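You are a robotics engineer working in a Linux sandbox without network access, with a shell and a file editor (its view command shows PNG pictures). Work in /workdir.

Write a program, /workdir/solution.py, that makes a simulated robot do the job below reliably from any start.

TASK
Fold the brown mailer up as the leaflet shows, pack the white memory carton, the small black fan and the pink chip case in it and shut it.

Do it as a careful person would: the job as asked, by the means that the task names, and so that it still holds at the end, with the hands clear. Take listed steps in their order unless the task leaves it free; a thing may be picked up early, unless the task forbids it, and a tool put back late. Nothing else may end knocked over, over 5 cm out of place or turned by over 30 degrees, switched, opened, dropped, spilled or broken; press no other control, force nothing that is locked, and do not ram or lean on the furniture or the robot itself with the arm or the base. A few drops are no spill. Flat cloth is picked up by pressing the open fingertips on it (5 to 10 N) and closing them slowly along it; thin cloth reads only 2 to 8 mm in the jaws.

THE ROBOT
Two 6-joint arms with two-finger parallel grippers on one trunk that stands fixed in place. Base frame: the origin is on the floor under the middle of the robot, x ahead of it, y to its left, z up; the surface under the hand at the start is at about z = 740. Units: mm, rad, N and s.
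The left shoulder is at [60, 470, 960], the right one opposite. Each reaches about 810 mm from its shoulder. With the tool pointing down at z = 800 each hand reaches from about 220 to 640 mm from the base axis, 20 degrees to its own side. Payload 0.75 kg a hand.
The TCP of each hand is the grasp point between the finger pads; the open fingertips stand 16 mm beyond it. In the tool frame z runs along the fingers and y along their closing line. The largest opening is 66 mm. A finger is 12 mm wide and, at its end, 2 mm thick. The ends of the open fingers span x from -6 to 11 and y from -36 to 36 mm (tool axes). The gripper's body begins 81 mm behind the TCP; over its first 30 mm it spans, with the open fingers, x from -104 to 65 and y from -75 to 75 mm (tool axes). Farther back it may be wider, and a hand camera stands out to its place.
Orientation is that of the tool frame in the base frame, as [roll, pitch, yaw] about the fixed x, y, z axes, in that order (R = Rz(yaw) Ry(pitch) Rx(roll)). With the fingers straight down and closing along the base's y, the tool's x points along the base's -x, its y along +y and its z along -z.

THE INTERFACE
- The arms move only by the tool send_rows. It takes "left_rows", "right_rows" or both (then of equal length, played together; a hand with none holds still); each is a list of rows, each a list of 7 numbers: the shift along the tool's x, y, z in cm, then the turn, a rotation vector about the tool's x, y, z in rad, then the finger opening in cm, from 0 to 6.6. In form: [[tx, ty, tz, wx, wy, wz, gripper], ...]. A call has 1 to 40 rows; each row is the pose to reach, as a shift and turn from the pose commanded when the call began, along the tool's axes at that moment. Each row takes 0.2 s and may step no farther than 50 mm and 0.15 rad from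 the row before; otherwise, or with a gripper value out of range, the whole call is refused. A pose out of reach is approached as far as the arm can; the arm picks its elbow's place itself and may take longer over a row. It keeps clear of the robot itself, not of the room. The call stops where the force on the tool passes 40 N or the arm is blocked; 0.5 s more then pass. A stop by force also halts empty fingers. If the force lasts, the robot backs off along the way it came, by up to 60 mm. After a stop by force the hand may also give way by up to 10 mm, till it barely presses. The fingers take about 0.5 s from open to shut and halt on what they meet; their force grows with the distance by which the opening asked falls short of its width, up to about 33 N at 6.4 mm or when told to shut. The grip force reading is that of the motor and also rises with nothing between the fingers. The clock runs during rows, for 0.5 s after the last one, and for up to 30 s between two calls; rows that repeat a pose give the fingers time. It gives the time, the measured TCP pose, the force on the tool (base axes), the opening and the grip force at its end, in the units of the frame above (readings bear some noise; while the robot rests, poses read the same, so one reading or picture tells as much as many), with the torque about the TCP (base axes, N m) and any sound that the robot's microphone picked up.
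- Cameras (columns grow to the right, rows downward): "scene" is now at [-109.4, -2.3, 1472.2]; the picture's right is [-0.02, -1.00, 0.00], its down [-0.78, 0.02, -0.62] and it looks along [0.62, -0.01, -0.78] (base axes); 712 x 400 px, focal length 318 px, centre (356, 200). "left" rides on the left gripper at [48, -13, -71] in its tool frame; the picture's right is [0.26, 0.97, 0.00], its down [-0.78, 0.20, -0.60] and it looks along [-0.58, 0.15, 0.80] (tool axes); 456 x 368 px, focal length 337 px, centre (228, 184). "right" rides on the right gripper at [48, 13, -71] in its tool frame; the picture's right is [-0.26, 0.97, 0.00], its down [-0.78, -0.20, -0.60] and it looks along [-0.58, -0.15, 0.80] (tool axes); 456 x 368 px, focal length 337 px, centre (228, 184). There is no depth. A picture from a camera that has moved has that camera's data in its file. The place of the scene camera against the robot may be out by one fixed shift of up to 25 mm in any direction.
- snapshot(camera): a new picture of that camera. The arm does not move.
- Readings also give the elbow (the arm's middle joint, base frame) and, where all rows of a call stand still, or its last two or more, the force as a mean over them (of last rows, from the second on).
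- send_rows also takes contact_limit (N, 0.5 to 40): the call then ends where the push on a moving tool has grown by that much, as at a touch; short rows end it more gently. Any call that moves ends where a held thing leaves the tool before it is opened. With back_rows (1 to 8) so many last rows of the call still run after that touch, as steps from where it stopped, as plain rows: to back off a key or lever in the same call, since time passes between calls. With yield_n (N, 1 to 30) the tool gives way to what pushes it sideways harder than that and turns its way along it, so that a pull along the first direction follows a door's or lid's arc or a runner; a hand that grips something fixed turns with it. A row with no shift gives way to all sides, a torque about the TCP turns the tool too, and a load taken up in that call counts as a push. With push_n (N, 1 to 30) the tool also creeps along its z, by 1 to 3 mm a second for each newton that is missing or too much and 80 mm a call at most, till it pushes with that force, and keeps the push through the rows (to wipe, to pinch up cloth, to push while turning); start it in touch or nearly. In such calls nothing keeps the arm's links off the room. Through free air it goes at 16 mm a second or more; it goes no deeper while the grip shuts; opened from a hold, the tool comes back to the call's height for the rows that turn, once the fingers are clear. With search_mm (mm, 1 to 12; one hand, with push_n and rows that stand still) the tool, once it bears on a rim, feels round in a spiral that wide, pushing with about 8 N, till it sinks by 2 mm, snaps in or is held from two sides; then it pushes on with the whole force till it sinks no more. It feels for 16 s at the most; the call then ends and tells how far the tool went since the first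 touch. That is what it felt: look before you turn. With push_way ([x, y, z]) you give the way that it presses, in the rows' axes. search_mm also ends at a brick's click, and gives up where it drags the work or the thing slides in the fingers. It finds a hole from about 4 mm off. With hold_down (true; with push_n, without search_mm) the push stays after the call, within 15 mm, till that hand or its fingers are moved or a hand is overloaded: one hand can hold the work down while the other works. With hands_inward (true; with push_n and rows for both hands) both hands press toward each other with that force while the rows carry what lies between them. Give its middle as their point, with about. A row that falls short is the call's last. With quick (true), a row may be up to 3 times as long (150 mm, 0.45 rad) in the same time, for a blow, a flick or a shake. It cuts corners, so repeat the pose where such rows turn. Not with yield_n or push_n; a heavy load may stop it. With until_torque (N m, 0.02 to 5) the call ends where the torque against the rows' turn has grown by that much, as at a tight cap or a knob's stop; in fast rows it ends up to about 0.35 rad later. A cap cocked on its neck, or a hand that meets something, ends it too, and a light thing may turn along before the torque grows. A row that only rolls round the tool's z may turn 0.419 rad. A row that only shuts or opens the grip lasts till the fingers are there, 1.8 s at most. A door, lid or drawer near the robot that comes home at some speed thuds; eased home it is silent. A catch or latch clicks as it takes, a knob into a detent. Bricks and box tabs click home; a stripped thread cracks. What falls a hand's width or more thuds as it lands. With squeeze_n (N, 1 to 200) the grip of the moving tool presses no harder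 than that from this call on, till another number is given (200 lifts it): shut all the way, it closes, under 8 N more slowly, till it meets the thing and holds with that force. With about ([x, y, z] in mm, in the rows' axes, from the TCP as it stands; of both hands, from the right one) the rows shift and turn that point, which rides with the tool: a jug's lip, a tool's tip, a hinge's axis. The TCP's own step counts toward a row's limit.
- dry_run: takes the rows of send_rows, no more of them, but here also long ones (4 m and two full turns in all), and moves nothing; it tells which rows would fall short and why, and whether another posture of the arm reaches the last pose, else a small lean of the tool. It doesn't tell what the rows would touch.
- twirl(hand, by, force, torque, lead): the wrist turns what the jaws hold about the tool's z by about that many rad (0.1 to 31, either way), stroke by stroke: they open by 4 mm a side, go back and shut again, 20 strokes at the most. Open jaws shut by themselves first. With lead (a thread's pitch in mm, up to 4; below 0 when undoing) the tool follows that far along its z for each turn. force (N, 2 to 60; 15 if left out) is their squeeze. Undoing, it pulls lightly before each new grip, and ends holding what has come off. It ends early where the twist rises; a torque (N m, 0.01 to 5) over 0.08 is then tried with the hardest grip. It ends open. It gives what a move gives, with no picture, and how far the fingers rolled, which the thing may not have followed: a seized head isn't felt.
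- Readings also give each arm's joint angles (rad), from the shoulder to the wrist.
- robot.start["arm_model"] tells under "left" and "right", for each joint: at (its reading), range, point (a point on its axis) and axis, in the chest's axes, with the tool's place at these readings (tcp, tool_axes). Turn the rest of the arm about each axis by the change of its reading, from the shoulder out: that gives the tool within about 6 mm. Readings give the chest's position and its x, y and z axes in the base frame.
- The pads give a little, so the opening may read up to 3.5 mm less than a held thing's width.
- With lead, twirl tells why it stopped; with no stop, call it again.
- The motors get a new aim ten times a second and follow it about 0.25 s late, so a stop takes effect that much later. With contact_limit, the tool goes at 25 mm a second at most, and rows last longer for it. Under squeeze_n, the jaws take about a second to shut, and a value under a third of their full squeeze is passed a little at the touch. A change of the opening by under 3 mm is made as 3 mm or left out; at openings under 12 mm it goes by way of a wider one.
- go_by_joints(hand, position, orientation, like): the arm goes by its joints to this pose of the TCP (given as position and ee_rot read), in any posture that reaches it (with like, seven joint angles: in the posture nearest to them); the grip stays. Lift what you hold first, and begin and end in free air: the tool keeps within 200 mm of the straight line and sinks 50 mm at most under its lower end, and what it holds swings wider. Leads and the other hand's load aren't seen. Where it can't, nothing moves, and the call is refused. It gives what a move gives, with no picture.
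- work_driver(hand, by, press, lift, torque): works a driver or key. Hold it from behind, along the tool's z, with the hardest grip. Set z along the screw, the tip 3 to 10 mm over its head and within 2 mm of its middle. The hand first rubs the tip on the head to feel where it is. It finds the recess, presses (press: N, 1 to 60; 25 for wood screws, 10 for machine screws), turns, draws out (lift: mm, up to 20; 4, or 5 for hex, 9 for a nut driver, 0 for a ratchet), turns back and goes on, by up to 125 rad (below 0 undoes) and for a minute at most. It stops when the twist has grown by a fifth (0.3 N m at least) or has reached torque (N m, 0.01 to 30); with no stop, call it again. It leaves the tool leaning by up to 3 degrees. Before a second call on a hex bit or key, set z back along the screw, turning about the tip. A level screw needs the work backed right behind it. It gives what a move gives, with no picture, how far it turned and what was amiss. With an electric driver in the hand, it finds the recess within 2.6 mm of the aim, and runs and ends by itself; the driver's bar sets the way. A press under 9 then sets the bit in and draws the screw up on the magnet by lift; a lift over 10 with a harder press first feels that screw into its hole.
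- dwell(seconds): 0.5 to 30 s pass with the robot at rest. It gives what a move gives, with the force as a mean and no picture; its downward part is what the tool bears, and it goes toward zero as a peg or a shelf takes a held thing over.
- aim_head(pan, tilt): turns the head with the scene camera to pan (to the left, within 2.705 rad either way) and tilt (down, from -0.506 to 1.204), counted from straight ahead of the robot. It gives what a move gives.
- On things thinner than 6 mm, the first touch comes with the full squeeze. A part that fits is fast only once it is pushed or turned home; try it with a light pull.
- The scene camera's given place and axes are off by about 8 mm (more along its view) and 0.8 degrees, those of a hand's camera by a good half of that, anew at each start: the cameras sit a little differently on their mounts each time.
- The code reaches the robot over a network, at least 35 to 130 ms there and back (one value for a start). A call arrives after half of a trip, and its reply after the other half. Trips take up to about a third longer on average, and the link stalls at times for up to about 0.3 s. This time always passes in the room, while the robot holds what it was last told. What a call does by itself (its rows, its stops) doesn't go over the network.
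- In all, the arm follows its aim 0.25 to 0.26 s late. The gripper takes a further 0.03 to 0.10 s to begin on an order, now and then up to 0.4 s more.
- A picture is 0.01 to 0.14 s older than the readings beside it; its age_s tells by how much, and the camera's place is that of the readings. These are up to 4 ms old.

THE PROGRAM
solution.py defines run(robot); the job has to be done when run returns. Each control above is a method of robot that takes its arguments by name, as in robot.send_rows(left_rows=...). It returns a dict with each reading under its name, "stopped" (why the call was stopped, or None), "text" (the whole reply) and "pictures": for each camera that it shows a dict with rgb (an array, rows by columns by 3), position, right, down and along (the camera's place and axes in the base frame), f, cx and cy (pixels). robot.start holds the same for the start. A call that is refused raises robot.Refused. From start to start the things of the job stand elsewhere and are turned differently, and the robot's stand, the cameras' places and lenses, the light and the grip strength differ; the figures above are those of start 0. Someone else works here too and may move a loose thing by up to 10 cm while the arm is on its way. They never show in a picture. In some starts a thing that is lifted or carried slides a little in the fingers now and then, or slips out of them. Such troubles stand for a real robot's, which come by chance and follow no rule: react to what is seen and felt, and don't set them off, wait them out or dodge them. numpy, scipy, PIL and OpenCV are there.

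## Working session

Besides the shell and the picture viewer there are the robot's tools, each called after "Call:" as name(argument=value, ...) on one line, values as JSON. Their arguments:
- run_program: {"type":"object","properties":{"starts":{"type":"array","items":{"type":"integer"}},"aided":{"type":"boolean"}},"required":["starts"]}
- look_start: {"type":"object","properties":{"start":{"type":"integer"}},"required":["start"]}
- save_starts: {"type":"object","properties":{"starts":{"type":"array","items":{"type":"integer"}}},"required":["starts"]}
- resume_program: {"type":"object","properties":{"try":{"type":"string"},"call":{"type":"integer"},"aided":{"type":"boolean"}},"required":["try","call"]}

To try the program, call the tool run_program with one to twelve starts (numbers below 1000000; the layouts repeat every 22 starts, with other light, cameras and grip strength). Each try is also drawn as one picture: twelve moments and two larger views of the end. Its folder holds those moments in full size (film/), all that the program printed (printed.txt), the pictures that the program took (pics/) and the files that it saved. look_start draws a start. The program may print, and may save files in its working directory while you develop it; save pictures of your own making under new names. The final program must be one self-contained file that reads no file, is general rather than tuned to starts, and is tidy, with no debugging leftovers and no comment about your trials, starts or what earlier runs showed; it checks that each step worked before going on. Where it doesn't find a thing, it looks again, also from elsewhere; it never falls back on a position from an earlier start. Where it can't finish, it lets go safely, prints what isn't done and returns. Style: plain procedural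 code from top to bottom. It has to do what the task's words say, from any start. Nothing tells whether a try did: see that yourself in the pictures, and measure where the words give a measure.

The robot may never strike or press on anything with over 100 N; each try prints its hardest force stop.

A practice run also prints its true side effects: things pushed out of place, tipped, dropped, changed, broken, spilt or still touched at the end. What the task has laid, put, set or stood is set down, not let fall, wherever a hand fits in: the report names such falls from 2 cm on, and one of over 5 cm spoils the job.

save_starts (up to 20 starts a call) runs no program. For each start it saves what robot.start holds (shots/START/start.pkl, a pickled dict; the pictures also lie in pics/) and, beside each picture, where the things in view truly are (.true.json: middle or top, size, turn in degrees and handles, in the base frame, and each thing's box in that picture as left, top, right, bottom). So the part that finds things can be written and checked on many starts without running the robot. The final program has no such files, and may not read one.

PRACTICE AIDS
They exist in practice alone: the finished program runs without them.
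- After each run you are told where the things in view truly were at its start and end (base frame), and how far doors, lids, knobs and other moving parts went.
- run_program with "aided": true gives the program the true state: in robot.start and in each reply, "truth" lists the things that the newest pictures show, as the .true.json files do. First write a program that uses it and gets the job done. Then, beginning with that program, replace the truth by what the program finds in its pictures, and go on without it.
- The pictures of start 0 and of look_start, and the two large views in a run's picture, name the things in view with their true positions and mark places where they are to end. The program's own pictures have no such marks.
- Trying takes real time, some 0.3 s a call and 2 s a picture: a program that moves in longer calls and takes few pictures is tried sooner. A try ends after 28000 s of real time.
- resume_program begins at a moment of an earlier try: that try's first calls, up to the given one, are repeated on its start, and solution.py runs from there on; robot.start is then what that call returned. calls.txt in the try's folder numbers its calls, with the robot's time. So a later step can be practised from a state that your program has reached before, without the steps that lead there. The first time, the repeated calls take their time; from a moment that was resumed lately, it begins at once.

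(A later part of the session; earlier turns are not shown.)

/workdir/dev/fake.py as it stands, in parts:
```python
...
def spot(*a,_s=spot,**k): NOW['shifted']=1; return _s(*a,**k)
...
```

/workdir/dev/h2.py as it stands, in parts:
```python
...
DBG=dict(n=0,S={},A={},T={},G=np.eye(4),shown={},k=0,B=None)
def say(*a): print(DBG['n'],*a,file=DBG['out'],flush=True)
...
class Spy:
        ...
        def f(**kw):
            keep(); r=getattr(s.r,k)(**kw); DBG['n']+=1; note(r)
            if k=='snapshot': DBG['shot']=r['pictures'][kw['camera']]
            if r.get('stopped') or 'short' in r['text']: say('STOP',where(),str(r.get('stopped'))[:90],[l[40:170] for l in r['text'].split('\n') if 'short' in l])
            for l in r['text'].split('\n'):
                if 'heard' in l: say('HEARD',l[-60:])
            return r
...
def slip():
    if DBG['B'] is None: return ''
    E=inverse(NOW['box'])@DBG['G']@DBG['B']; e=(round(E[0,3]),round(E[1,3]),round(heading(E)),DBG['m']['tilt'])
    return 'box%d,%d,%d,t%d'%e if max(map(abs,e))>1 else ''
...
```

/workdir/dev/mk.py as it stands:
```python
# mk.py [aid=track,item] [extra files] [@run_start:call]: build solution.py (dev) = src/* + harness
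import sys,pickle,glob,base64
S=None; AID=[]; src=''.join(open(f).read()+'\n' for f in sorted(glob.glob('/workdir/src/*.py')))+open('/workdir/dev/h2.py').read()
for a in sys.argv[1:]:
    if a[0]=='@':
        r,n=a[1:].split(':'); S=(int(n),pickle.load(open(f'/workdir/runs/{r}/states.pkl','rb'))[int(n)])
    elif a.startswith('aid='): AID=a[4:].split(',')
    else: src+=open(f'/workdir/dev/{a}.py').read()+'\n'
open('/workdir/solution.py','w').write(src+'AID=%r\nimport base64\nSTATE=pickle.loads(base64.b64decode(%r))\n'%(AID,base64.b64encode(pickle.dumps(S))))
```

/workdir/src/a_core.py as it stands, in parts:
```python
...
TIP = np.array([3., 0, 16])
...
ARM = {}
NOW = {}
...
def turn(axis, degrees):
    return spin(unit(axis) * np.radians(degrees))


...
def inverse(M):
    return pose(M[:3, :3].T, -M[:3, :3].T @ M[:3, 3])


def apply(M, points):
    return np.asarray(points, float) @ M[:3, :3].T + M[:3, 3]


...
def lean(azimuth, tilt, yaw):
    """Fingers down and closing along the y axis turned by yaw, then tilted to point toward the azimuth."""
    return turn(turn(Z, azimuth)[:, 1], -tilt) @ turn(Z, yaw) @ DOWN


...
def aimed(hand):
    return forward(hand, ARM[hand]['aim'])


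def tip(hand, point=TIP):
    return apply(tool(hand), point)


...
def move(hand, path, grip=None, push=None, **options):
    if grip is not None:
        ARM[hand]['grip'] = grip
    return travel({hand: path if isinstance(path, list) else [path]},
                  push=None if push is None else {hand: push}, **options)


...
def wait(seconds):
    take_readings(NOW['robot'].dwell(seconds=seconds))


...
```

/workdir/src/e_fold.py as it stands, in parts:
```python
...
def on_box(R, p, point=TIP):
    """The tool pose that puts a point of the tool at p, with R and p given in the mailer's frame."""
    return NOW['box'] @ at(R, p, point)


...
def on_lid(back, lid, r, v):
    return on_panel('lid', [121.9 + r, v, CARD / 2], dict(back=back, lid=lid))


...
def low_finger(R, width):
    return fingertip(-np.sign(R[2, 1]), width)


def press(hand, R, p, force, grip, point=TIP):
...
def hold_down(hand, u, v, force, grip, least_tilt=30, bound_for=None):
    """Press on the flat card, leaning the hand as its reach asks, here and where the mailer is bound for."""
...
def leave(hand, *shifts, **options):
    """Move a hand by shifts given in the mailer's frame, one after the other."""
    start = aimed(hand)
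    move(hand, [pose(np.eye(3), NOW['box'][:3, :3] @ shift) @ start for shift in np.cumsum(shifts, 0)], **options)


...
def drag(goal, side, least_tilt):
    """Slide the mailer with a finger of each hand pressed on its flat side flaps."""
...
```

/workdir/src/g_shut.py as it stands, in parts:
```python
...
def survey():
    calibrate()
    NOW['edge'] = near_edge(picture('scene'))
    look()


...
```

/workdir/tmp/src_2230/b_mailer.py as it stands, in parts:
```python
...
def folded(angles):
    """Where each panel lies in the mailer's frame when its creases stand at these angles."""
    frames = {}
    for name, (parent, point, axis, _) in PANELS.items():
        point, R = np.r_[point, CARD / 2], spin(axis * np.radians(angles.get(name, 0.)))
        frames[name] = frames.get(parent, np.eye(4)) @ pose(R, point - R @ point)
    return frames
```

```bash
cd /workdir; grep hold_down runs/076*/out.txt | tail -3
cat > dev/e29.py <<'EOF'
V0=102; E0=np.array([229.5-(V0-87.6)*.341,V0,0])
def rel(R):
    B=DBG['G']@DBG['B']; F=B@folded(DBG['A'])['left wing']; w=ARM['left']['width']
    P=apply(inverse(F),tip('left',low_finger(R,w)))-E0; n=turn(Z,19)[:,0]
    h=apply(inverse(B),tip('right')); d=(tip('left')-apply(aimed('left'),TIP))@(NOW['box'][:3,:3]@n)
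    return P,'%.1f(u%.1f f%.1f d%.0f)'%(DBG['A'].get('lid',0),P[2],NOW['reply']['left_grasp_force'],d),h
def trial(tag,tilt,close,down,inward,co=1.):
    R=lean(199,tilt,109); n=turn(Z,19)[:,0]; E=E0
    press('left',R,E+5*n-3*Z,2,60,low_finger(R,60)); P,s,h0=rel(R); out=[s]
    w=close; bias=inward+30-w/2-5
    move('left',on_box(R,E-bias*n-3*Z,low_finger(R,w)),grip=close,push=-down*Z,step=3,rest=3,squeeze_n=200); out.append(rel(R)[1])
    r0=E[0]-121.9-bias*n[0]; v0=E[1]-bias*n[1]
    for a in (0,7,13,17,20,23,26,30,36,44,52):
        move('left',on_box(lean(199,tilt+co*a,109),on_lid(0,a,r0,v0)-Z,low_finger(R,w)),step=4,rest=0); P,s,h=rel(R)
        out.append(s)
        if P[2]>5: break
    say('TRIAL',tag,'tilt',tilt,'w',close,'down',down,'bias',bias,'co',co,slip(),'holder',(h-h0)[:2],np.array(NOW['reply']['right_force']),'\n   REL',*out)
    leave('left',[0,0,30]); leave('left',[25,8,20]); wait(2)
    NOW['box']=DBG['G']@DBG['B']; say('TRIAL ->',DBG['A']['lid'])
def do_job():
    survey()
    drag(spot(max(290, NOW['edge'] + 20), 140, -3, (10, 5, 0, -5, -10), (0, -10, -20), left=[294, 135, 266]), 122, 0)
    v=max(v for v in range(-40,41,5) if np.linalg.norm(apply(NOW['box'],[62,v,0])[:2]-[60,-470])<738)
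    say('TRIAL hold',v); hold_down('right', 62, v, 22, 66, 43)
    for k in range(2):
        trial('A',3,48,7,16,0.)
        if DBG['A']['lid']>6: break
EOF
python3 dev/mk.py e29
```

```text
93 hold_down:6e2.8 r 62,-2,14 g65.8/0 F5,11,-2  
94 hold_down:6 r 61,-7,8 g65.8/0 F7,14,19  
95 hold_down:6 r 60,-6,8 g65.8/0 F1,0,20  
```

Call:
run_program(starts=[16,1,14,6], aided=true)

```text
start 16: the program ran to its end; ended at 230 s after 116 calls; force stops 0; side effects: mailer is still touched; mailer back is still touched; picture: runs/077_start16/film.png
truly, at the start (base frame, mm): brown mailer middle [373.0, 243.0, 741.0], turned -71.0 degrees; white memory carton middle [499.0, -107.0, 756.0], turned 80.0 degrees; brown mailer inside top [377.0, 244.0, 743.0], turned -71.0 degrees; small black fan middle [583.0, -122.0, 756.0], turned 84.0 degrees; pink chip case middle [419.0, -92.0, 756.0], turned 75.0 degrees; brown mailer front wall middle [288.0, 214.0, 741.0], turned to 0.0 degrees (shut 90.0, open 0.0); brown mailer right outer wall middle [415.0, 120.0, 741.0], turned to -0.0 degrees (shut 90.0, open 0.0); brown mailer right front ear middle [327.0, 100.0, 741.0], turned to -0.0 degrees (shut 90.0, open 0.0); brown mailer back wall middle [459.0, 272.0, 741.0], turned to -0.0 degrees (shut 90.0, open 0.0); brown mailer right wall top middle [426.0, 87.0, 741.0], turned to 0.0 degrees (shut 90.0, open 0.0); brown mailer right back ear middle [496.0, 156.0, 741.0], turned to 0.0 degrees (shut 90.0, open 0.0); brown mailer right inner wall middle [437.0, 54.0, 741.0], turned to 0.0 degrees (shut 90.0, open 0.0); brown mailer left outer wall middle [332.0, 366.0, 741.0], turned to -0.0 degrees (shut 90.0, open 0.0); brown mailer left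 front ear middle [250.0, 330.0, 741.0], turned to -0.0 degrees (shut 90.0, open 0.0); brown mailer left back ear middle [420.0, 386.0, 741.0], turned to 0.0 degrees (shut 90.0, open 0.0); brown mailer left wall top middle [321.0, 399.0, 741.0], turned to 0.0 degrees (shut 90.0, open 0.0)
truly, at the end (base frame, mm): brown mailer middle [282.0, 164.0, 741.0], turned -93.0 degrees; white memory carton middle [494.0, -126.0, 756.0], turned 87.0 degrees; brown mailer inside top [286.0, 164.0, 743.0], turned -93.0 degrees; small black fan middle [578.0, -130.0, 756.0], turned 92.0 degrees; pink chip case middle [413.0, -120.0, 756.0], turned 81.0 degrees; brown mailer back wall middle [372.0, 158.0, 741.0], turned to -0.0 degrees (shut 90.0, open 0.0); brown mailer left lid wing middle [468.0, 263.0, 742.0], turned to 1.2 degrees (shut 90.0, open 0.0); brown mailer left back ear middle [378.0, 279.0, 742.0], turned to 0.1 degrees (shut 90.0, open 0.0); brown mailer left outer wall middle [290.0, 294.0, 742.0], turned to 0.2 degrees (shut 90.0, open 0.0); brown mailer lid middle [461.0, 153.0, 742.0], turned to 0.5 degrees (shut 90.0, open 0.0); brown mailer tuck flap middle [546.0, 148.0, 743.0], turned to 0.0 degrees (shut 90.0, open 0.0); brown mailer right back ear middle [364.0, 38.0, 742.0], turned to 0.3 degrees (shut 90.0, open 0.0); brown mailer front wall middle [192.0, 169.0, 742.0], turned to 0.1 degrees (shut 90.0, open 0.0); brown mailer left wall top middle [292.0, 328.0, 742.0], turned to 0.2 degrees (shut 90.0, open 0.0); brown mailer right outer wall middle [274.0, 34.0, 742.0], turned to 0.1 degrees (shut 90.0, open 0.0); brown mailer left front ear middle [200.0, 290.0, 742.0], turned to 0.0 degrees (shut 90.0, open 0.0)
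truly, parts that move: brown mailer front wall turns from 90 (shut) to 0 (open) degrees: 0 at the start, 0 to 0.1 on the way, 0.1 at the end; brown mailer right outer wall turns from 90 (shut) to 0 (open) degrees: -0 at the start, -0 to 0.1 on the way, 0.1 at the end; brown mailer right front ear turns from 90 (shut) to 0 (open) degrees: -0 at the start, -0 to -0 on the way, 0 at the end; brown mailer back wall turns from 90 (shut) to 0 (open) degrees: -0 at the start, -0 to -0 on the way, -0 at the end; brown mailer right wall top turns from 90 (shut) to 0 (open) degrees: 0 at the start, 0 to 0.4 on the way, 0.4 at the end; brown mailer right back ear turns from 90 (shut) to 0 (open) degrees: 0 at the start, 0 to 0.3 on the way, 0.3 at the end; brown mailer right inner wall turns from 90 (shut) to 0 (open) degrees: 0 at the start, 0 to 0.1 on the way, 0.1 at the end; brown mailer left outer wall turns from 90 (shut) to 0 (open) degrees: -0 at the start, -0 to 0.4 on the way, 0.2 at the end

start 1: the program ran to its end; ended at 197 s after 100 calls; force stops 1, the hardest at 40 N; side effects: mailer is still touched; picture: runs/077_start1/film.png
truly, at the start (base frame, mm): brown mailer middle [334.0, 189.0, 741.0], turned -62.0 degrees; white memory carton middle [521.0, -195.0, 756.0], turned 10.0 degrees; brown mailer inside top [337.0, 191.0, 743.0], turned -62.0 degrees; small black fan middle [536.0, -279.0, 756.0], turned 14.0 degrees; pink chip case middle [507.0, -114.0, 756.0], turned 5.0 degrees; brown mailer front wall middle [254.0, 147.0, 741.0], turned to 0.0 degrees (shut 90.0, open 0.0); brown mailer right outer wall middle [395.0, 74.0, 741.0], turned to -0.0 degrees (shut 90.0, open 0.0); brown mailer right front ear middle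 [312.0, 40.0, 741.0], turned to -0.0 degrees (shut 90.0, open 0.0); brown mailer back wall middle [414.0, 232.0, 741.0], turned to -0.0 degrees (shut 90.0, open 0.0); brown mailer left front ear middle [198.0, 254.0, 741.0], turned to -0.0 degrees (shut 90.0, open 0.0); brown mailer left outer wall middle [273.0, 304.0, 741.0], turned to -0.0 degrees (shut 90.0, open 0.0); brown mailer right wall top middle [411.0, 43.0, 741.0], turned to 0.0 degrees (shut 90.0, open 0.0); brown mailer right back ear middle [469.0, 124.0, 741.0], turned to 0.0 degrees (shut 90.0, open 0.0); brown mailer left wall top middle [256.0, 335.0, 741.0], turned to 0.0 degrees (shut 90.0, open 0.0); brown mailer left back ear middle [356.0, 338.0, 741.0], turned to 0.0 degrees (shut 90.0, open 0.0); brown mailer right inner wall middle [427.0, 13.0, 741.0], turned to 0.0 degrees (shut 90.0, open 0.0)
truly, at the end (base frame, mm): brown mailer middle [271.0, 137.0, 741.0], turned -90.0 degrees; white memory carton middle [521.0, -195.0, 756.0], turned 10.0 degrees; brown mailer inside top [275.0, 137.0, 743.0], turned -90.0 degrees; small black fan middle [536.0, -279.0, 756.0], turned 14.0 degrees; pink chip case middle [507.0, -114.0, 756.0], turned 5.0 degrees; brown mailer back wall middle [362.0, 136.0, 741.0], turned to -0.0 degrees (shut 90.0, open 0.0); brown mailer left back ear middle [361.0, 257.0, 742.0], turned to 0.1 degrees (shut 90.0, open 0.0); brown mailer left lid wing middle [452.0, 246.0, 742.0], turned to 0.0 degrees (shut 90.0, open 0.0); brown mailer lid middle [451.0, 135.0, 742.0], turned to 0.1 degrees (shut 90.0, open 0.0); brown mailer left outer wall middle [272.0, 267.0, 741.0], turned to -0.0 degrees (shut 90.0, open 0.0); brown mailer tuck flap middle [536.0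, 135.0, 742.0], turned to 0.0 degrees (shut 90.0, open 0.0); brown mailer left wall top middle [273.0, 302.0, 742.0], turned to 0.3 degrees (shut 90.0, open 0.0); brown mailer right back ear middle [360.0, 15.0, 742.0], turned to 0.2 degrees (shut 90.0, open 0.0); brown mailer front wall middle [181.0, 138.0, 742.0], turned to 0.0 degrees (shut 90.0, open 0.0); brown mailer right lid wing middle [451.0, 25.0, 742.0], turned to 0.1 degrees (shut 90.0, open 0.0); brown mailer right outer wall middle [270.0, 7.0, 741.0], turned to -0.0 degrees (shut 90.0, open 0.0)
truly, parts that move: brown mailer front wall turns from 90 (shut) to 0 (open) degrees: 0 at the start, 0 to 0 on the way, 0 at the end; brown mailer right outer wall turns from 90 (shut) to 0 (open) degrees: -0 at the start, -0.1 to 0.1 on the way, -0 at the end; brown mailer right front ear turns from 90 (shut) to 0 (open) degrees: -0 at the start, -0 to -0 on the way, 0 at the end; brown mailer back wall turns from 90 (shut) to 0 (open) degrees: -0 at the start, -0 to -0 on the way, -0 at the end; brown mailer left front ear turns from 90 (shut) to 0 (open) degrees: -0 at the start, -0 to 0.1 on the way, 0.1 at the end; brown mailer left outer wall turns from 90 (shut) to 0 (open) degrees: -0 at the start, -0 to 0.8 on the way, -0 at the end; brown mailer right wall top turns from 90 (shut) to 0 (open) degrees: 0 at the start, 0 to 0.6 on the way, 0.6 at the end; brown mailer right back ear turns from 90 (shut) to 0 (open) degrees: 0 at the start, 0 to 0.2 on the way, 0.2 at the end

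start 14: the program ran to its end; ended at 179 s after 93 calls; force stops 0; side effects: mailer is still touched; mailer back is still touched; picture: runs/077_start14/film.png
truly, at the start (base frame, mm): brown mailer middle [400.0, 173.0, 741.0], turned -88.0 degrees; white memory carton middle [505.0, -231.0, 756.0], turned -85.0 degrees; brown mailer inside top [404.0, 173.0, 743.0], turned -88.0 degrees; small black fan middle [420.0, -239.0, 756.0], turned -81.0 degrees; pink chip case middle [587.0, -223.0, 756.0], turned -90.0 degrees; brown mailer right front ear middle [316.0, 49.0, 741.0], turned to -0.0 degrees (shut 90.0, open 0.0); brown mailer front wall middle [310.0, 170.0, 741.0], turned to -0.0 degrees (shut 90.0, open 0.0); brown mailer right outer wall middle [405.0, 43.0, 741.0], turned to -0.0 degrees (shut 90.0, open 0.0); brown mailer right wall top middle [406.0, 8.0, 741.0], turned to 0.0 degrees (shut 90.0, open 0.0); brown mailer right inner wall middle [408.0, -26.0, 741.0], turned to 0.0 degrees (shut 90.0, open 0.0); brown mailer right back ear middle [494.0, 55.0, 741.0], turned to 0.0 degrees (shut 90.0, open 0.0); brown mailer back wall middle [491.0, 176.0, 741.0], turned to -0.0 degrees (shut 90.0, open 0.0); brown mailer left front ear middle [307.0, 291.0, 741.0], turned to -0.0 degrees (shut 90.0, open 0.0); order board middle [505.0, -231.0, 744.0], turned -85.0 degrees; brown mailer left outer wall middle [396.0, 303.0, 741.0], turned to -0.0 degrees (shut 90.0, open 0.0); brown mailer right lid wing middle [584.0, 69.0, 741.0], turned to 0.0 degrees (shut 90.0, open 0.0)
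truly, at the end (base frame, mm): brown mailer middle [311.0, 136.0, 741.0], turned -87.0 degrees; white memory carton middle [505.0, -231.0, 756.0], turned -85.0 degrees; brown mailer inside top [315.0, 136.0, 743.0], turned -87.0 degrees; small black fan middle [420.0, -239.0, 756.0], turned -81.0 degrees; pink chip case middle [587.0, -223.0, 756.0], turned -90.0 degrees; brown mailer back wall middle [402.0, 140.0, 741.0], turned to -0.0 degrees (shut 90.0, open 0.0); brown mailer left back ear middle [395.0, 261.0, 742.0], turned to 0.3 degrees (shut 90.0, open 0.0); brown mailer left outer wall middle [305.0, 266.0, 742.0], turned to 0.0 degrees (shut 90.0, open 0.0); brown mailer left lid wing middle [485.0, 254.0, 750.0], turned to 0.5 degrees (shut 90.0, open 0.0); brown mailer lid middle [490.0, 144.0, 749.0], turned to 8.0 degrees (shut 90.0, open 0.0); brown mailer left wall top middle [304.0, 300.0, 742.0], turned to 0.2 degrees (shut 90.0, open 0.0); brown mailer front wall middle [221.0, 132.0, 741.0], turned to -0.0 degrees (shut 90.0, open 0.0); brown mailer right back ear middle [405.0, 19.0, 742.0], turned to 0.0 degrees (shut 90.0, open 0.0); brown mailer tuck flap middle [574.0, 147.0, 761.0], turned to 0.0 degrees (shut 90.0, open 0.0); brown mailer right outer wall middle [317.0, 6.0, 742.0], turned to 0.3 degrees (shut 90.0, open 0.0); brown mailer left front ear middle [216.0, 253.0, 742.0], turned to 0.0 degrees (shut 90.0, open 0.0)
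truly, parts that move: brown mailer right front ear turns from 90 (shut) to 0 (open) degrees: -0 at the start, -0 to -0 on the way, 0 at the end; brown mailer front wall turns from 90 (shut) to 0 (open) degrees: -0 at the start, -0 to -0 on the way, -0 at the end; brown mailer right outer wall turns from 90 (shut) to 0 (open) degrees: -0 at the start, -0 to 0.4 on the way, 0.3 at the end; brown mailer right wall top turns from 90 (shut) to 0 (open) degrees: 0 at the start, 0 to 0.3 on the way, 0.3 at the end; brown mailer right inner wall turns from 90 (shut) to 0 (open) degrees: 0 at the start, 0 to 0 on the way, -0 at the end; brown mailer right back ear turns from 90 (shut) to 0 (open) degrees: 0 at the start, 0 to 0 on the way, 0 at the end; brown mailer back wall turns from 90 (shut) to 0 (open) degrees: -0 at the start, -0 to 0.1 on the way, -0 at the end; brown mailer left front ear turns from 90 (shut) to 0 (open) degrees: -0 at the start, -0 to -0 on the way, 0 at the end

start 6: the program ran to its end; ended at 177 s after 91 calls; force stops 0; side effects: mailer is still touched; mailer back is still touched; picture: runs/077_start6/film.png
truly, at the start (base frame, mm): brown mailer middle [341.0, 49.0, 741.0], turned -77.0 degrees; white memory carton middle [401.0, -261.0, 756.0], turned -85.0 degrees; brown mailer inside top [345.0, 50.0, 743.0], turned -77.0 degrees; small black fan middle [316.0, -269.0, 756.0], turned -81.0 degrees; pink chip case middle [482.0, -254.0, 756.0], turned -90.0 degrees; brown mailer front wall middle [253.0, 29.0, 741.0], turned to 0.0 degrees (shut 90.0, open 0.0); brown mailer left front ear middle [227.0, 148.0, 741.0], turned to -0.0 degrees (shut 90.0, open 0.0); brown mailer left outer wall middle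 [312.0, 176.0, 741.0], turned to -0.0 degrees (shut 90.0, open 0.0); brown mailer right front ear middle [280.0, -89.0, 741.0], turned to -0.0 degrees (shut 90.0, open 0.0); order board middle [401.0, -261.0, 744.0], turned -85.0 degrees; brown mailer back wall middle [429.0, 69.0, 741.0], turned to -0.0 degrees (shut 90.0, open 0.0); brown mailer right outer wall middle [369.0, -78.0, 741.0], turned to -0.0 degrees (shut 90.0, open 0.0); brown mailer left wall top middle [305.0, 210.0, 741.0], turned to 0.0 degrees (shut 90.0, open 0.0); brown mailer left back ear middle [401.0, 187.0, 741.0], turned to 0.0 degrees (shut 90.0, open 0.0); brown mailer right wall top middle [377.0, -112.0, 741.0], turned to 0.0 degrees (shut 90.0, open 0.0); brown mailer left inner wall middle [297.0, 243.0, 741.0], turned to 0.0 degrees (shut 90.0, open 0.0)
truly, at the end (base frame, mm): brown mailer middle [287.0, 132.0, 741.0], turned -89.0 degrees; white memory carton middle [401.0, -261.0, 756.0], turned -85.0 degrees; brown mailer inside top [291.0, 132.0, 743.0], turned -89.0 degrees; small black fan middle [316.0, -269.0, 756.0], turned -81.0 degrees; pink chip case middle [482.0, -254.0, 756.0], turned -90.0 degrees; brown mailer back wall middle [378.0, 133.0, 741.0], turned to -0.0 degrees (shut 90.0, open 0.0); brown mailer left back ear middle [375.0, 254.0, 742.0], turned to 0.1 degrees (shut 90.0, open 0.0); brown mailer left lid wing middle [466.0, 244.0, 747.0], turned to 1.2 degrees (shut 90.0, open 0.0); brown mailer left outer wall middle [286.0, 262.0, 742.0], turned to 0.0 degrees (shut 90.0, open 0.0); brown mailer lid middle [466.0, 134.0, 746.0], turned to 4.9 degrees (shut 90.0, open 0.0); brown mailer left wall top middle [286.0, 297.0, 742.0], turned to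 0.3 degrees (shut 90.0, open 0.0); brown mailer front wall middle [197.0, 131.0, 742.0], turned to 0.2 degrees (shut 90.0, open 0.0); brown mailer tuck flap middle [551.0, 134.0, 754.0], turned to 0.0 degrees (shut 90.0, open 0.0); brown mailer right back ear middle [377.0, 12.0, 742.0], turned to 0.1 degrees (shut 90.0, open 0.0); brown mailer right outer wall middle [288.0, 2.0, 742.0], turned to 0.0 degrees (shut 90.0, open 0.0); brown mailer left front ear middle [197.0, 252.0, 742.0], turned to 0.0 degrees (shut 90.0, open 0.0)
truly, parts that move: brown mailer front wall turns from 90 (shut) to 0 (open) degrees: 0 at the start, 0 to 0.2 on the way, 0.2 at the end; brown mailer left front ear turns from 90 (shut) to 0 (open) degrees: -0 at the start, -0 to -0 on the way, 0 at the end; brown mailer left outer wall turns from 90 (shut) to 0 (open) degrees: -0 at the start, -0 to -0 on the way, 0 at the end; brown mailer right front ear turns from 90 (shut) to 0 (open) degrees: -0 at the start, -0 to 0.1 on the way, 0.1 at the end; brown mailer back wall turns from 90 (shut) to 0 (open) degrees: -0 at the start, -0 to -0 on the way, -0 at the end; brown mailer right outer wall turns from 90 (shut) to 0 (open) degrees: -0 at the start, -0 to -0 on the way, 0 at the end; brown mailer left wall top turns from 90 (shut) to 0 (open) degrees: 0 at the start, 0 to 0.3 on the way, 0.3 at the end; brown mailer left back ear turns from 90 (shut) to 0 (open) degrees: 0 at the start, 0 to 0.1 on the way, 0.1 at the end
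```

```bash
cd /workdir; for d in runs/077*; do echo == $d; grep -E "REL|TRIAL|STOP|GIVE" $d/out.txt | sed 's/,t0//' | cut -c1-330; done
```

```text
== runs/077_start1
74 TRIAL hold 40
84 STOP trial:7 stopped in row 2 (right hand): the force on the tool passed its limit at 40 N (the reading []
85 TRIAL A tilt 3 w 48 down 7 bias 17.0 co 0.0 box-4,-2,1 holder [ 0.  -0.1] [2.  3.8 0.5] 
   REL 0.0(u-0.9 f0.1 d-1) 0.7(u-0.4 f3.8 d13) 0.1(u4.0 f0.1 d0) 0.1(u6.7 f0.1 d-1)
88 TRIAL -> 0.1
97 TRIAL A tilt 3 w 48 down 7 bias 17.0 co 0.0 box-17,-5,1 holder [16.6  4.2] [0.4 1.  0.9] 
   REL 0.1(u-1.6 f0.0 d-1) 0.0(u-0.0 f0.7 d5) -0.0(u-0.3 f0.1 d-0) 0.1(u9.1 f0.1 d-0)
100 TRIAL -> 0.1
== runs/077_start14
58 TRIAL hold 40
61 STOP hold_down:6 None ['ar as the arm can: row 9 (row 9: joint 2 at its end (1 is at the shoulder); short by 9.0 mm and 0.017 rad)']
72 TRIAL A tilt 3 w 48 down 7 bias 17.0 co 0.0 box-5,-6,1 holder [0.5 0.2] [ 2.8  7.1 13.2] 
   REL 0.0(u-1.0 f0.0 d-1) 0.1(u-0.0 f2.9 d11) 1.4(u-0.3 f2.9 d10) 6.7(u-0.0 f2.9 d10) 11.9(u-0.1 f3.2 d9) 14.8(u-0.1 f3.5 d10) 0.7(u30.0 f0.0 d-0)
75 TRIAL -> 0.7
90 TRIAL A tilt 3 w 48 down 7 bias 17.0 co 0.0 box-2,0,1 holder [ 0.2 -0.3] [-0.9  2.8 14. ] 
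   REL 0.1(u-1.3 f0.0 d-1) 0.9(u-0.9 f4.2 d15) 3.0(u-0.7 f4.4 d14) 8.5(u-0.8 f4.5 d13) 13.3(u-0.7 f4.6 d13) 16.2(u-0.5 f4.2 d14) 18.9(u-0.3 f4.5 d13) 21.6(u-0.1 f4.3 d13) 24.2(u-0.3 f3.8 d13) 27.6(u-0.2 f3.9 d13) 33.1(u-0.0 f4.1 d13) 8.0(u50.5 f0.1 d0)
93 TRIAL -> 8.0
== runs/077_start16
86 TRIAL hold 35
90 STOP hold_down:6 None ['ar as the arm can: row 8 (row 8: joint 2 at its end (1 is at the shoulder); short by 7.0 mm and 0.017 rad)']
99 TRIAL A tilt 3 w 48 down 7 bias 17.0 co 0.0 box-5,-4,0 holder [-0.   0.6] [ 3.3  7.7 14.1] 
   REL 0.0(u-1.2 f0.1 d-1) 0.1(u-0.5 f3.7 d10) 1.8(u-0.4 f4.7 d9) 7.2(u-0.1 f3.3 d9) 4.2(u13.8 f0.1 d9)
102 TRIAL -> 0.0
113 TRIAL A tilt 3 w 48 down 7 bias 17.0 co 0.0 box-3,-1,2 holder [ 1.  -0.3] [-0.3  3.4 14. ] 
   REL 0.0(u-1.6 f0.0 d0) 0.2(u-0.2 f4.5 d12) 2.7(u-0.2 f5.0 d11) 8.2(u-0.0 f3.9 d11) 12.5(u0.3 f3.8 d11) 0.5(u23.7 f0.1 d1)
116 TRIAL -> 0.5
== runs/077_start6
55 TRIAL hold 40
72 TRIAL A tilt 3 w 48 down 7 bias 17.0 co 0.0 box-2,-4,0 holder [-0.5 -0.3] [ 2.3  6.1 18.9] 
   REL 0.0(u-1.1 f0.1 d-1) 0.4(u0.1 f2.9 d13) 2.7(u0.1 f4.7 d12) 7.8(u0.2 f4.6 d12) 12.6(u0.6 f3.7 d12) 15.7(u0.9 f4.9 d12) 18.1(u0.9 f4.3 d12) 21.1(u1.0 f4.6 d12) 23.7(u1.5 f4.2 d12) 3.9(u36.3 f0.0 d-0)
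75 TRIAL -> 3.9
88 TRIAL A tilt 3 w 48 down 7 bias 17.0 co 0.0 box-2,0,1 holder [ 0.8 -0.8] [ 0.7  3.1 18.6] 
   REL 0.7(u-2.0 f0.4 d-0) 0.7(u-0.1 f5.5 d14) 4.0(u0.1 f6.1 d13) 9.2(u0.2 f4.7 d13) 14.1(u0.5 f4.6 d13) 17.5(u0.8 f5.2 d13) 19.7(u0.6 f4.1 d13) 22.4(u0.8 f4.6 d13) 24.8(u1.0 f4.8 d13) 4.9(u39.7 f0.1 d1)
91 TRIAL -> 4.9
```

```bash
cd /workdir; python3 - <<'EOF'
s=open('dev/e29.py').read()
s=s.replace("V0=102","V0=106").replace("2,60,low_finger(R,60)","2,66,low_finger(R,66)").replace("bias=inward+30-w/2-5","bias=inward")
s=s.replace("""    for a in (0,7,13,17,20,23,26,30,36,44,52):
        move('left',on_box(lean(199,tilt+co*a,109),on_lid(0,a,r0,v0)-Z,low_finger(R,w)),step=4,rest=0); P,s,h=rel(R)
""","""    for aa in ((0,),(3,7,13,17),(22,26),(30,36),(44,52)):
        move('left',[on_box(lean(199,tilt+co*a,109),on_lid(0,a,r0,v0)-Z,low_finger(R,w)) for a in aa],step=4,rest=0); P,s,h=rel(R)
""")
s=s.replace("<738","<725").replace("range(-40,41,5)","range(-40,26,5)").replace("v, 22, 66","v, 18, 66").replace("trial('A',3,48,7,16,0.)","trial('A',6,66,4,19,0.)")
open('dev/e29.py','w').write(s)
EOF
python3 dev/mk.py e29
```

```text
(no output)
```

Call:
run_program(starts=[16,1,14,6], aided=true)

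```text
start 16: the program ran to its end; ended at 222 s after 110 calls; force stops 0; side effects: mailer is still touched; mailer back is still touched; picture: runs/078_start16/film.png
truly, at the start (base frame, mm): brown mailer middle [373.0, 243.0, 741.0], turned -71.0 degrees; white memory carton middle [499.0, -107.0, 756.0], turned 80.0 degrees; brown mailer inside top [377.0, 244.0, 743.0], turned -71.0 degrees; small black fan middle [583.0, -122.0, 756.0], turned 84.0 degrees; pink chip case middle [419.0, -92.0, 756.0], turned 75.0 degrees; brown mailer front wall middle [288.0, 214.0, 741.0], turned to 0.0 degrees (shut 90.0, open 0.0); brown mailer right outer wall middle [415.0, 120.0, 741.0], turned to -0.0 degrees (shut 90.0, open 0.0); brown mailer right front ear middle [327.0, 100.0, 741.0], turned to -0.0 degrees (shut 90.0, open 0.0); brown mailer back wall middle [459.0, 272.0, 741.0], turned to -0.0 degrees (shut 90.0, open 0.0); brown mailer right wall top middle [426.0, 87.0, 741.0], turned to 0.0 degrees (shut 90.0, open 0.0); brown mailer right back ear middle [496.0, 156.0, 741.0], turned to 0.0 degrees (shut 90.0, open 0.0); brown mailer right inner wall middle [437.0, 54.0, 741.0], turned to 0.0 degrees (shut 90.0, open 0.0); brown mailer left outer wall middle [332.0, 366.0, 741.0], turned to -0.0 degrees (shut 90.0, open 0.0); brown mailer left front ear middle [250.0, 330.0, 741.0], turned to -0.0 degrees (shut 90.0, open 0.0); brown mailer left back ear middle [420.0, 386.0, 741.0], turned to 0.0 degrees (shut 90.0, open 0.0); brown mailer left wall top middle [321.0, 399.0, 741.0], turned to 0.0 degrees (shut 90.0, open 0.0)
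truly, at the end (base frame, mm): brown mailer middle [289.0, 193.0, 741.0], turned -88.0 degrees; white memory carton middle [497.0, -113.0, 756.0], turned 82.0 degrees; brown mailer inside top [293.0, 193.0, 743.0], turned -88.0 degrees; small black fan middle [581.0, -125.0, 756.0], turned 87.0 degrees; pink chip case middle [416.0, -101.0, 756.0], turned 77.0 degrees; brown mailer back wall middle [380.0, 196.0, 741.0], turned to -0.0 degrees (shut 90.0, open 0.0); brown mailer right back ear middle [382.0, 75.0, 742.0], turned to 0.1 degrees (shut 90.0, open 0.0); brown mailer left lid wing middle [463.0, 309.0, 756.0], turned to 0.5 degrees (shut 90.0, open 0.0); brown mailer lid middle [467.0, 199.0, 756.0], turned to 14.3 degrees (shut 90.0, open 0.0); brown mailer right outer wall middle [294.0, 63.0, 742.0], turned to 0.4 degrees (shut 90.0, open 0.0); brown mailer left back ear middle [374.0, 317.0, 742.0], turned to 0.1 degrees (shut 90.0, open 0.0); brown mailer front wall middle [199.0, 189.0, 742.0], turned to 0.0 degrees (shut 90.0, open 0.0); brown mailer right lid wing middle [471.0, 89.0, 756.0], turned to 0.0 degrees (shut 90.0, open 0.0); brown mailer right wall top middle [295.0, 28.0, 742.0], turned to 0.8 degrees (shut 90.0, open 0.0); brown mailer left outer wall middle [284.0, 323.0, 742.0], turned to 0.1 degrees (shut 90.0, open 0.0); brown mailer tuck flap middle [549.0, 202.0, 777.0], turned to -0.0 degrees (shut 90.0, open 0.0)
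truly, parts that move: brown mailer front wall turns from 90 (shut) to 0 (open) degrees: 0 at the start, 0 to 0.1 on the way, 0 at the end; brown mailer right outer wall turns from 90 (shut) to 0 (open) degrees: -0 at the start, -0 to 0.4 on the way, 0.4 at the end; brown mailer right front ear turns from 90 (shut) to 0 (open) degrees: -0 at the start, -0 to -0 on the way, 0 at the end; brown mailer back wall turns from 90 (shut) to 0 (open) degrees: -0 at the start, -0 to -0 on the way, -0 at the end; brown mailer right wall top turns from 90 (shut) to 0 (open) degrees: 0 at the start, 0 to 1 on the way, 0.8 at the end; brown mailer right back ear turns from 90 (shut) to 0 (open) degrees: 0 at the start, 0 to 0.1 on the way, 0.1 at the end; brown mailer right inner wall turns from 90 (shut) to 0 (open) degrees: 0 at the start, -0.2 to 0 on the way, -0.1 at the end; brown mailer left outer wall turns from 90 (shut) to 0 (open) degrees: -0 at the start, -0 to 0.1 on the way, 0.1 at the end

start 1: the program ran to its end; ended at 189 s after 95 calls; force stops 0; side effects: mailer is still touched; mailer back is still touched; picture: runs/078_start1/film.png
truly, at the start (base frame, mm): brown mailer middle [334.0, 189.0, 741.0], turned -62.0 degrees; white memory carton middle [521.0, -195.0, 756.0], turned 10.0 degrees; brown mailer inside top [337.0, 191.0, 743.0], turned -62.0 degrees; small black fan middle [536.0, -279.0, 756.0], turned 14.0 degrees; pink chip case middle [507.0, -114.0, 756.0], turned 5.0 degrees; brown mailer front wall middle [254.0, 147.0, 741.0], turned to 0.0 degrees (shut 90.0, open 0.0); brown mailer right outer wall middle [395.0, 74.0, 741.0], turned to -0.0 degrees (shut 90.0, open 0.0); brown mailer right front ear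 middle [312.0, 40.0, 741.0], turned to -0.0 degrees (shut 90.0, open 0.0); brown mailer back wall middle [414.0, 232.0, 741.0], turned to -0.0 degrees (shut 90.0, open 0.0); brown mailer left front ear middle [198.0, 254.0, 741.0], turned to -0.0 degrees (shut 90.0, open 0.0); brown mailer left outer wall middle [273.0, 304.0, 741.0], turned to -0.0 degrees (shut 90.0, open 0.0); brown mailer right wall top middle [411.0, 43.0, 741.0], turned to 0.0 degrees (shut 90.0, open 0.0); brown mailer right back ear middle [469.0, 124.0, 741.0], turned to 0.0 degrees (shut 90.0, open 0.0); brown mailer left wall top middle [256.0, 335.0, 741.0], turned to 0.0 degrees (shut 90.0, open 0.0); brown mailer left back ear middle [356.0, 338.0, 741.0], turned to 0.0 degrees (shut 90.0, open 0.0); brown mailer right inner wall middle [427.0, 13.0, 741.0], turned to 0.0 degrees (shut 90.0, open 0.0)
truly, at the end (base frame, mm): brown mailer middle [286.0, 145.0, 741.0], turned -92.0 degrees; white memory carton middle [521.0, -195.0, 756.0], turned 10.0 degrees; brown mailer inside top [290.0, 145.0, 743.0], turned -92.0 degrees; small black fan middle [536.0, -279.0, 756.0], turned 14.0 degrees; pink chip case middle [507.0, -114.0, 756.0], turned 5.0 degrees; brown mailer back wall middle [377.0, 142.0, 741.0], turned to -0.0 degrees (shut 90.0, open 0.0); brown mailer left back ear middle [378.0, 263.0, 742.0], turned to 0.1 degrees (shut 90.0, open 0.0); brown mailer lid middle [464.0, 140.0, 756.0], turned to 14.7 degrees (shut 90.0, open 0.0); brown mailer left lid wing middle [467.0, 250.0, 756.0], turned to 0.2 degrees (shut 90.0, open 0.0); brown mailer left outer wall middle [290.0, 275.0, 741.0], turned to 0.0 degrees (shut 90.0, open 0.0); brown mailer right back ear middle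 [372.0, 21.0, 742.0], turned to 0.1 degrees (shut 90.0, open 0.0); brown mailer front wall middle [196.0, 147.0, 742.0], turned to 0.2 degrees (shut 90.0, open 0.0); brown mailer right outer wall middle [283.0, 15.0, 742.0], turned to 0.8 degrees (shut 90.0, open 0.0); brown mailer tuck flap middle [546.0, 138.0, 778.0], turned to -0.0 degrees (shut 90.0, open 0.0); brown mailer left wall top middle [291.0, 309.0, 742.0], turned to 0.4 degrees (shut 90.0, open 0.0); brown mailer right lid wing middle [461.0, 29.0, 756.0], turned to 0.4 degrees (shut 90.0, open 0.0)
truly, parts that move: brown mailer front wall turns from 90 (shut) to 0 (open) degrees: 0 at the start, 0 to 0.2 on the way, 0.2 at the end; brown mailer right outer wall turns from 90 (shut) to 0 (open) degrees: -0 at the start, -0 to 0.8 on the way, 0.8 at the end; brown mailer right front ear turns from 90 (shut) to 0 (open) degrees: -0 at the start, -0 to -0 on the way, 0 at the end; brown mailer back wall turns from 90 (shut) to 0 (open) degrees: -0 at the start, -0 to 0.2 on the way, -0 at the end; brown mailer left front ear turns from 90 (shut) to 0 (open) degrees: -0 at the start, -0 to -0 on the way, 0 at the end; brown mailer left outer wall turns from 90 (shut) to 0 (open) degrees: -0 at the start, -0 to 0.1 on the way, 0 at the end; brown mailer right wall top turns from 90 (shut) to 0 (open) degrees: 0 at the start, 0 to 0.5 on the way, 0.5 at the end; brown mailer right back ear turns from 90 (shut) to 0 (open) degrees: 0 at the start, 0 to 0.1 on the way, 0.1 at the end

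start 14: the program ran to its end; ended at 161 s after 77 calls; force stops 0; side effects: mailer is still touched; mailer back is still touched; picture: runs/078_start14/film.png
truly, at the start (base frame, mm): brown mailer middle [400.0, 173.0, 741.0], turned -88.0 degrees; white memory carton middle [505.0, -231.0, 756.0], turned -85.0 degrees; brown mailer inside top [404.0, 173.0, 743.0], turned -88.0 degrees; small black fan middle [420.0, -239.0, 756.0], turned -81.0 degrees; pink chip case middle [587.0, -223.0, 756.0], turned -90.0 degrees; brown mailer right front ear middle [316.0, 49.0, 741.0], turned to -0.0 degrees (shut 90.0, open 0.0); brown mailer front wall middle [310.0, 170.0, 741.0], turned to -0.0 degrees (shut 90.0, open 0.0); brown mailer right outer wall middle [405.0, 43.0, 741.0], turned to -0.0 degrees (shut 90.0, open 0.0); brown mailer right wall top middle [406.0, 8.0, 741.0], turned to 0.0 degrees (shut 90.0, open 0.0); brown mailer right inner wall middle [408.0, -26.0, 741.0], turned to 0.0 degrees (shut 90.0, open 0.0); brown mailer right back ear middle [494.0, 55.0, 741.0], turned to 0.0 degrees (shut 90.0, open 0.0); brown mailer back wall middle [491.0, 176.0, 741.0], turned to -0.0 degrees (shut 90.0, open 0.0); brown mailer left front ear middle [307.0, 291.0, 741.0], turned to -0.0 degrees (shut 90.0, open 0.0); order board middle [505.0, -231.0, 744.0], turned -85.0 degrees; brown mailer left outer wall middle [396.0, 303.0, 741.0], turned to -0.0 degrees (shut 90.0, open 0.0); brown mailer right lid wing middle [584.0, 69.0, 741.0], turned to 0.0 degrees (shut 90.0, open 0.0)
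truly, at the end (base frame, mm): brown mailer middle [314.0, 142.0, 741.0], turned -88.0 degrees; white memory carton middle [505.0, -231.0, 756.0], turned -85.0 degrees; brown mailer inside top [318.0, 142.0, 743.0], turned -88.0 degrees; small black fan middle [420.0, -239.0, 756.0], turned -81.0 degrees; pink chip case middle [587.0, -223.0, 756.0], turned -90.0 degrees; brown mailer back wall middle [405.0, 144.0, 741.0], turned to -0.0 degrees (shut 90.0, open 0.0); brown mailer left back ear middle [400.0, 265.0, 742.0], turned to 0.1 degrees (shut 90.0, open 0.0); brown mailer left lid wing middle [489.0, 257.0, 757.0], turned to 0.3 degrees (shut 90.0, open 0.0); brown mailer lid middle [492.0, 147.0, 756.0], turned to 15.1 degrees (shut 90.0, open 0.0); brown mailer left outer wall middle [311.0, 272.0, 742.0], turned to 0.0 degrees (shut 90.0, open 0.0); brown mailer right back ear middle [407.0, 23.0, 742.0], turned to 0.1 degrees (shut 90.0, open 0.0); brown mailer front wall middle [224.0, 139.0, 742.0], turned to 0.0 degrees (shut 90.0, open 0.0); brown mailer right outer wall middle [318.0, 12.0, 742.0], turned to 0.4 degrees (shut 90.0, open 0.0); brown mailer tuck flap middle [574.0, 149.0, 779.0], turned to -0.0 degrees (shut 90.0, open 0.0); brown mailer left wall top middle [310.0, 307.0, 742.0], turned to 0.2 degrees (shut 90.0, open 0.0); brown mailer right lid wing middle [496.0, 37.0, 757.0], turned to 0.2 degrees (shut 90.0, open 0.0)
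truly, parts that move: brown mailer right front ear turns from 90 (shut) to 0 (open) degrees: -0 at the start, -0 to -0 on the way, 0 at the end; brown mailer front wall turns from 90 (shut) to 0 (open) degrees: -0 at the start, -0 to -0 on the way, 0 at the end; brown mailer right outer wall turns from 90 (shut) to 0 (open) degrees: -0 at the start, -0 to 0.4 on the way, 0.4 at the end; brown mailer right wall top turns from 90 (shut) to 0 (open) degrees: 0 at the start, 0 to 0.3 on the way, 0.3 at the end; brown mailer right inner wall turns from 90 (shut) to 0 (open) degrees: 0 at the start, 0 to 0 on the way, -0 at the end; brown mailer right back ear turns from 90 (shut) to 0 (open) degrees: 0 at the start, 0 to 0.1 on the way, 0.1 at the end; brown mailer back wall turns from 90 (shut) to 0 (open) degrees: -0 at the start, -0 to -0 on the way, -0 at the end; brown mailer left front ear turns from 90 (shut) to 0 (open) degrees: -0 at the start, -0 to -0 on the way, 0 at the end

start 6: the program ran to its end; ended at 156 s after 72 calls; force stops 0; side effects: mailer is still touched; mailer back is still touched; picture: runs/078_start6/film.png
truly, at the start (base frame, mm): brown mailer middle [341.0, 49.0, 741.0], turned -77.0 degrees; white memory carton middle [401.0, -261.0, 756.0], turned -85.0 degrees; brown mailer inside top [345.0, 50.0, 743.0], turned -77.0 degrees; small black fan middle [316.0, -269.0, 756.0], turned -81.0 degrees; pink chip case middle [482.0, -254.0, 756.0], turned -90.0 degrees; brown mailer front wall middle [253.0, 29.0, 741.0], turned to 0.0 degrees (shut 90.0, open 0.0); brown mailer left front ear middle [227.0, 148.0, 741.0], turned to -0.0 degrees (shut 90.0, open 0.0); brown mailer left outer wall middle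 [312.0, 176.0, 741.0], turned to -0.0 degrees (shut 90.0, open 0.0); brown mailer right front ear middle [280.0, -89.0, 741.0], turned to -0.0 degrees (shut 90.0, open 0.0); order board middle [401.0, -261.0, 744.0], turned -85.0 degrees; brown mailer back wall middle [429.0, 69.0, 741.0], turned to -0.0 degrees (shut 90.0, open 0.0); brown mailer right outer wall middle [369.0, -78.0, 741.0], turned to -0.0 degrees (shut 90.0, open 0.0); brown mailer left wall top middle [305.0, 210.0, 741.0], turned to 0.0 degrees (shut 90.0, open 0.0); brown mailer left back ear middle [401.0, 187.0, 741.0], turned to 0.0 degrees (shut 90.0, open 0.0); brown mailer right wall top middle [377.0, -112.0, 741.0], turned to 0.0 degrees (shut 90.0, open 0.0); brown mailer left inner wall middle [297.0, 243.0, 741.0], turned to 0.0 degrees (shut 90.0, open 0.0)
truly, at the end (base frame, mm): brown mailer middle [286.0, 134.0, 741.0], turned -90.0 degrees; white memory carton middle [401.0, -261.0, 756.0], turned -85.0 degrees; brown mailer inside top [290.0, 134.0, 743.0], turned -90.0 degrees; small black fan middle [316.0, -269.0, 756.0], turned -81.0 degrees; pink chip case middle [482.0, -254.0, 756.0], turned -90.0 degrees; brown mailer back wall middle [376.0, 134.0, 741.0], turned to -0.0 degrees (shut 90.0, open 0.0); brown mailer left back ear middle [376.0, 255.0, 742.0], turned to 0.1 degrees (shut 90.0, open 0.0); brown mailer left lid wing middle [465.0, 243.0, 756.0], turned to 0.3 degrees (shut 90.0, open 0.0); brown mailer lid middle [463.0, 133.0, 756.0], turned to 14.6 degrees (shut 90.0, open 0.0); brown mailer left outer wall middle [287.0, 264.0, 741.0], turned to 0.0 degrees (shut 90.0, open 0.0); brown mailer right back ear middle [374.0, 13.0, 742.0], turned to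 0.3 degrees (shut 90.0, open 0.0); brown mailer front wall middle [195.0, 135.0, 742.0], turned to 0.3 degrees (shut 90.0, open 0.0); brown mailer right outer wall middle [285.0, 4.0, 742.0], turned to 0.4 degrees (shut 90.0, open 0.0); brown mailer left wall top middle [287.0, 299.0, 742.0], turned to 0.5 degrees (shut 90.0, open 0.0); brown mailer tuck flap middle [546.0, 132.0, 777.0], turned to -0.0 degrees (shut 90.0, open 0.0); brown mailer right lid wing middle [463.0, 23.0, 756.0], turned to 0.2 degrees (shut 90.0, open 0.0)
truly, parts that move: brown mailer front wall turns from 90 (shut) to 0 (open) degrees: 0 at the start, 0 to 0.3 on the way, 0.3 at the end; brown mailer left front ear turns from 90 (shut) to 0 (open) degrees: -0 at the start, -0 to -0 on the way, 0 at the end; brown mailer left outer wall turns from 90 (shut) to 0 (open) degrees: -0 at the start, -0 to 0.2 on the way, 0 at the end; brown mailer right front ear turns from 90 (shut) to 0 (open) degrees: -0 at the start, -0 to -0 on the way, 0 at the end; brown mailer back wall turns from 90 (shut) to 0 (open) degrees: -0 at the start, -0 to 0.2 on the way, -0 at the end; brown mailer right outer wall turns from 90 (shut) to 0 (open) degrees: -0 at the start, -0 to 0.4 on the way, 0.4 at the end; brown mailer left wall top turns from 90 (shut) to 0 (open) degrees: 0 at the start, 0 to 0.6 on the way, 0.5 at the end; brown mailer left back ear turns from 90 (shut) to 0 (open) degrees: 0 at the start, 0 to 0.1 on the way, 0.1 at the end
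```

```bash
cd /workdir; for d in runs/078*; do echo == $d; grep -E "REL|TRIAL|STOP|GIVE" $d/out.txt | sed 's/,t0//' | cut -c1-330; done
```

```text
== runs/078_start1
76 TRIAL hold 25
92 TRIAL A tilt 6 w 66 down 4 bias 19 co 0.0 box-4,0,1 holder [-0.2 -0.9] [-0.1 -0.8 17.8] 
   REL 0.0(u-0.5 f0.1 d-2) 0.2(u-0.6 f0.7 d15) 2.9(u-1.0 f0.3 d14) 15.7(u-0.8 f0.2 d14) 23.2(u-0.5 f0.4 d14) 31.9(u-0.4 f0.5 d14) 46.0(u0.6 f0.3 d14)
95 TRIAL -> 14.7
== runs/078_start14
56 TRIAL hold 25
74 TRIAL A tilt 6 w 66 down 4 bias 19 co 0.0 box-3,0,1 holder [ 0.6 -0.1] [-0.6 -0.8 17.7] 
   REL 0.0(u-0.5 f0.2 d-1) 0.9(u-1.1 f0.0 d15) 3.8(u-0.9 f0.0 d15) 16.1(u-0.6 f0.3 d15) 23.5(u-0.6 f0.0 d15) 32.5(u-0.4 f0.0 d15) 46.0(u0.1 f0.0 d15)
77 TRIAL -> 15.1
== runs/078_start16
90 TRIAL hold -10
107 TRIAL A tilt 6 w 66 down 4 bias 19 co 0.0 box-4,-1,1 holder [0.1 0.2] [ 0.1 -2.  18.9] 
   REL 0.0(u-0.9 f0.0 d-1) 0.3(u-0.7 f0.5 d13) 2.8(u-0.5 f0.1 d13) 16.0(u-0.1 f0.7 d13) 23.6(u0.3 f0.6 d13) 31.8(u0.9 f0.6 d13) 45.9(u1.7 f1.0 d13)
110 TRIAL -> 14.3
== runs/078_start6
55 TRIAL hold 25
69 TRIAL A tilt 6 w 66 down 4 bias 19 co 0.0 box-3,-4,1 holder [ 0.7 -0.6] [ 0.4  4.2 16. ] 
   REL 0.0(u-0.4 f0.1 d-1) 0.1(u-0.6 f0.2 d14) 3.0(u-0.7 f1.0 d14) 15.1(u-0.5 f0.6 d14) 22.9(u-0.1 f1.0 d13) 31.5(u0.3 f0.3 d14) 45.2(u1.2 f1.2 d14)
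72 TRIAL -> 14.6
```

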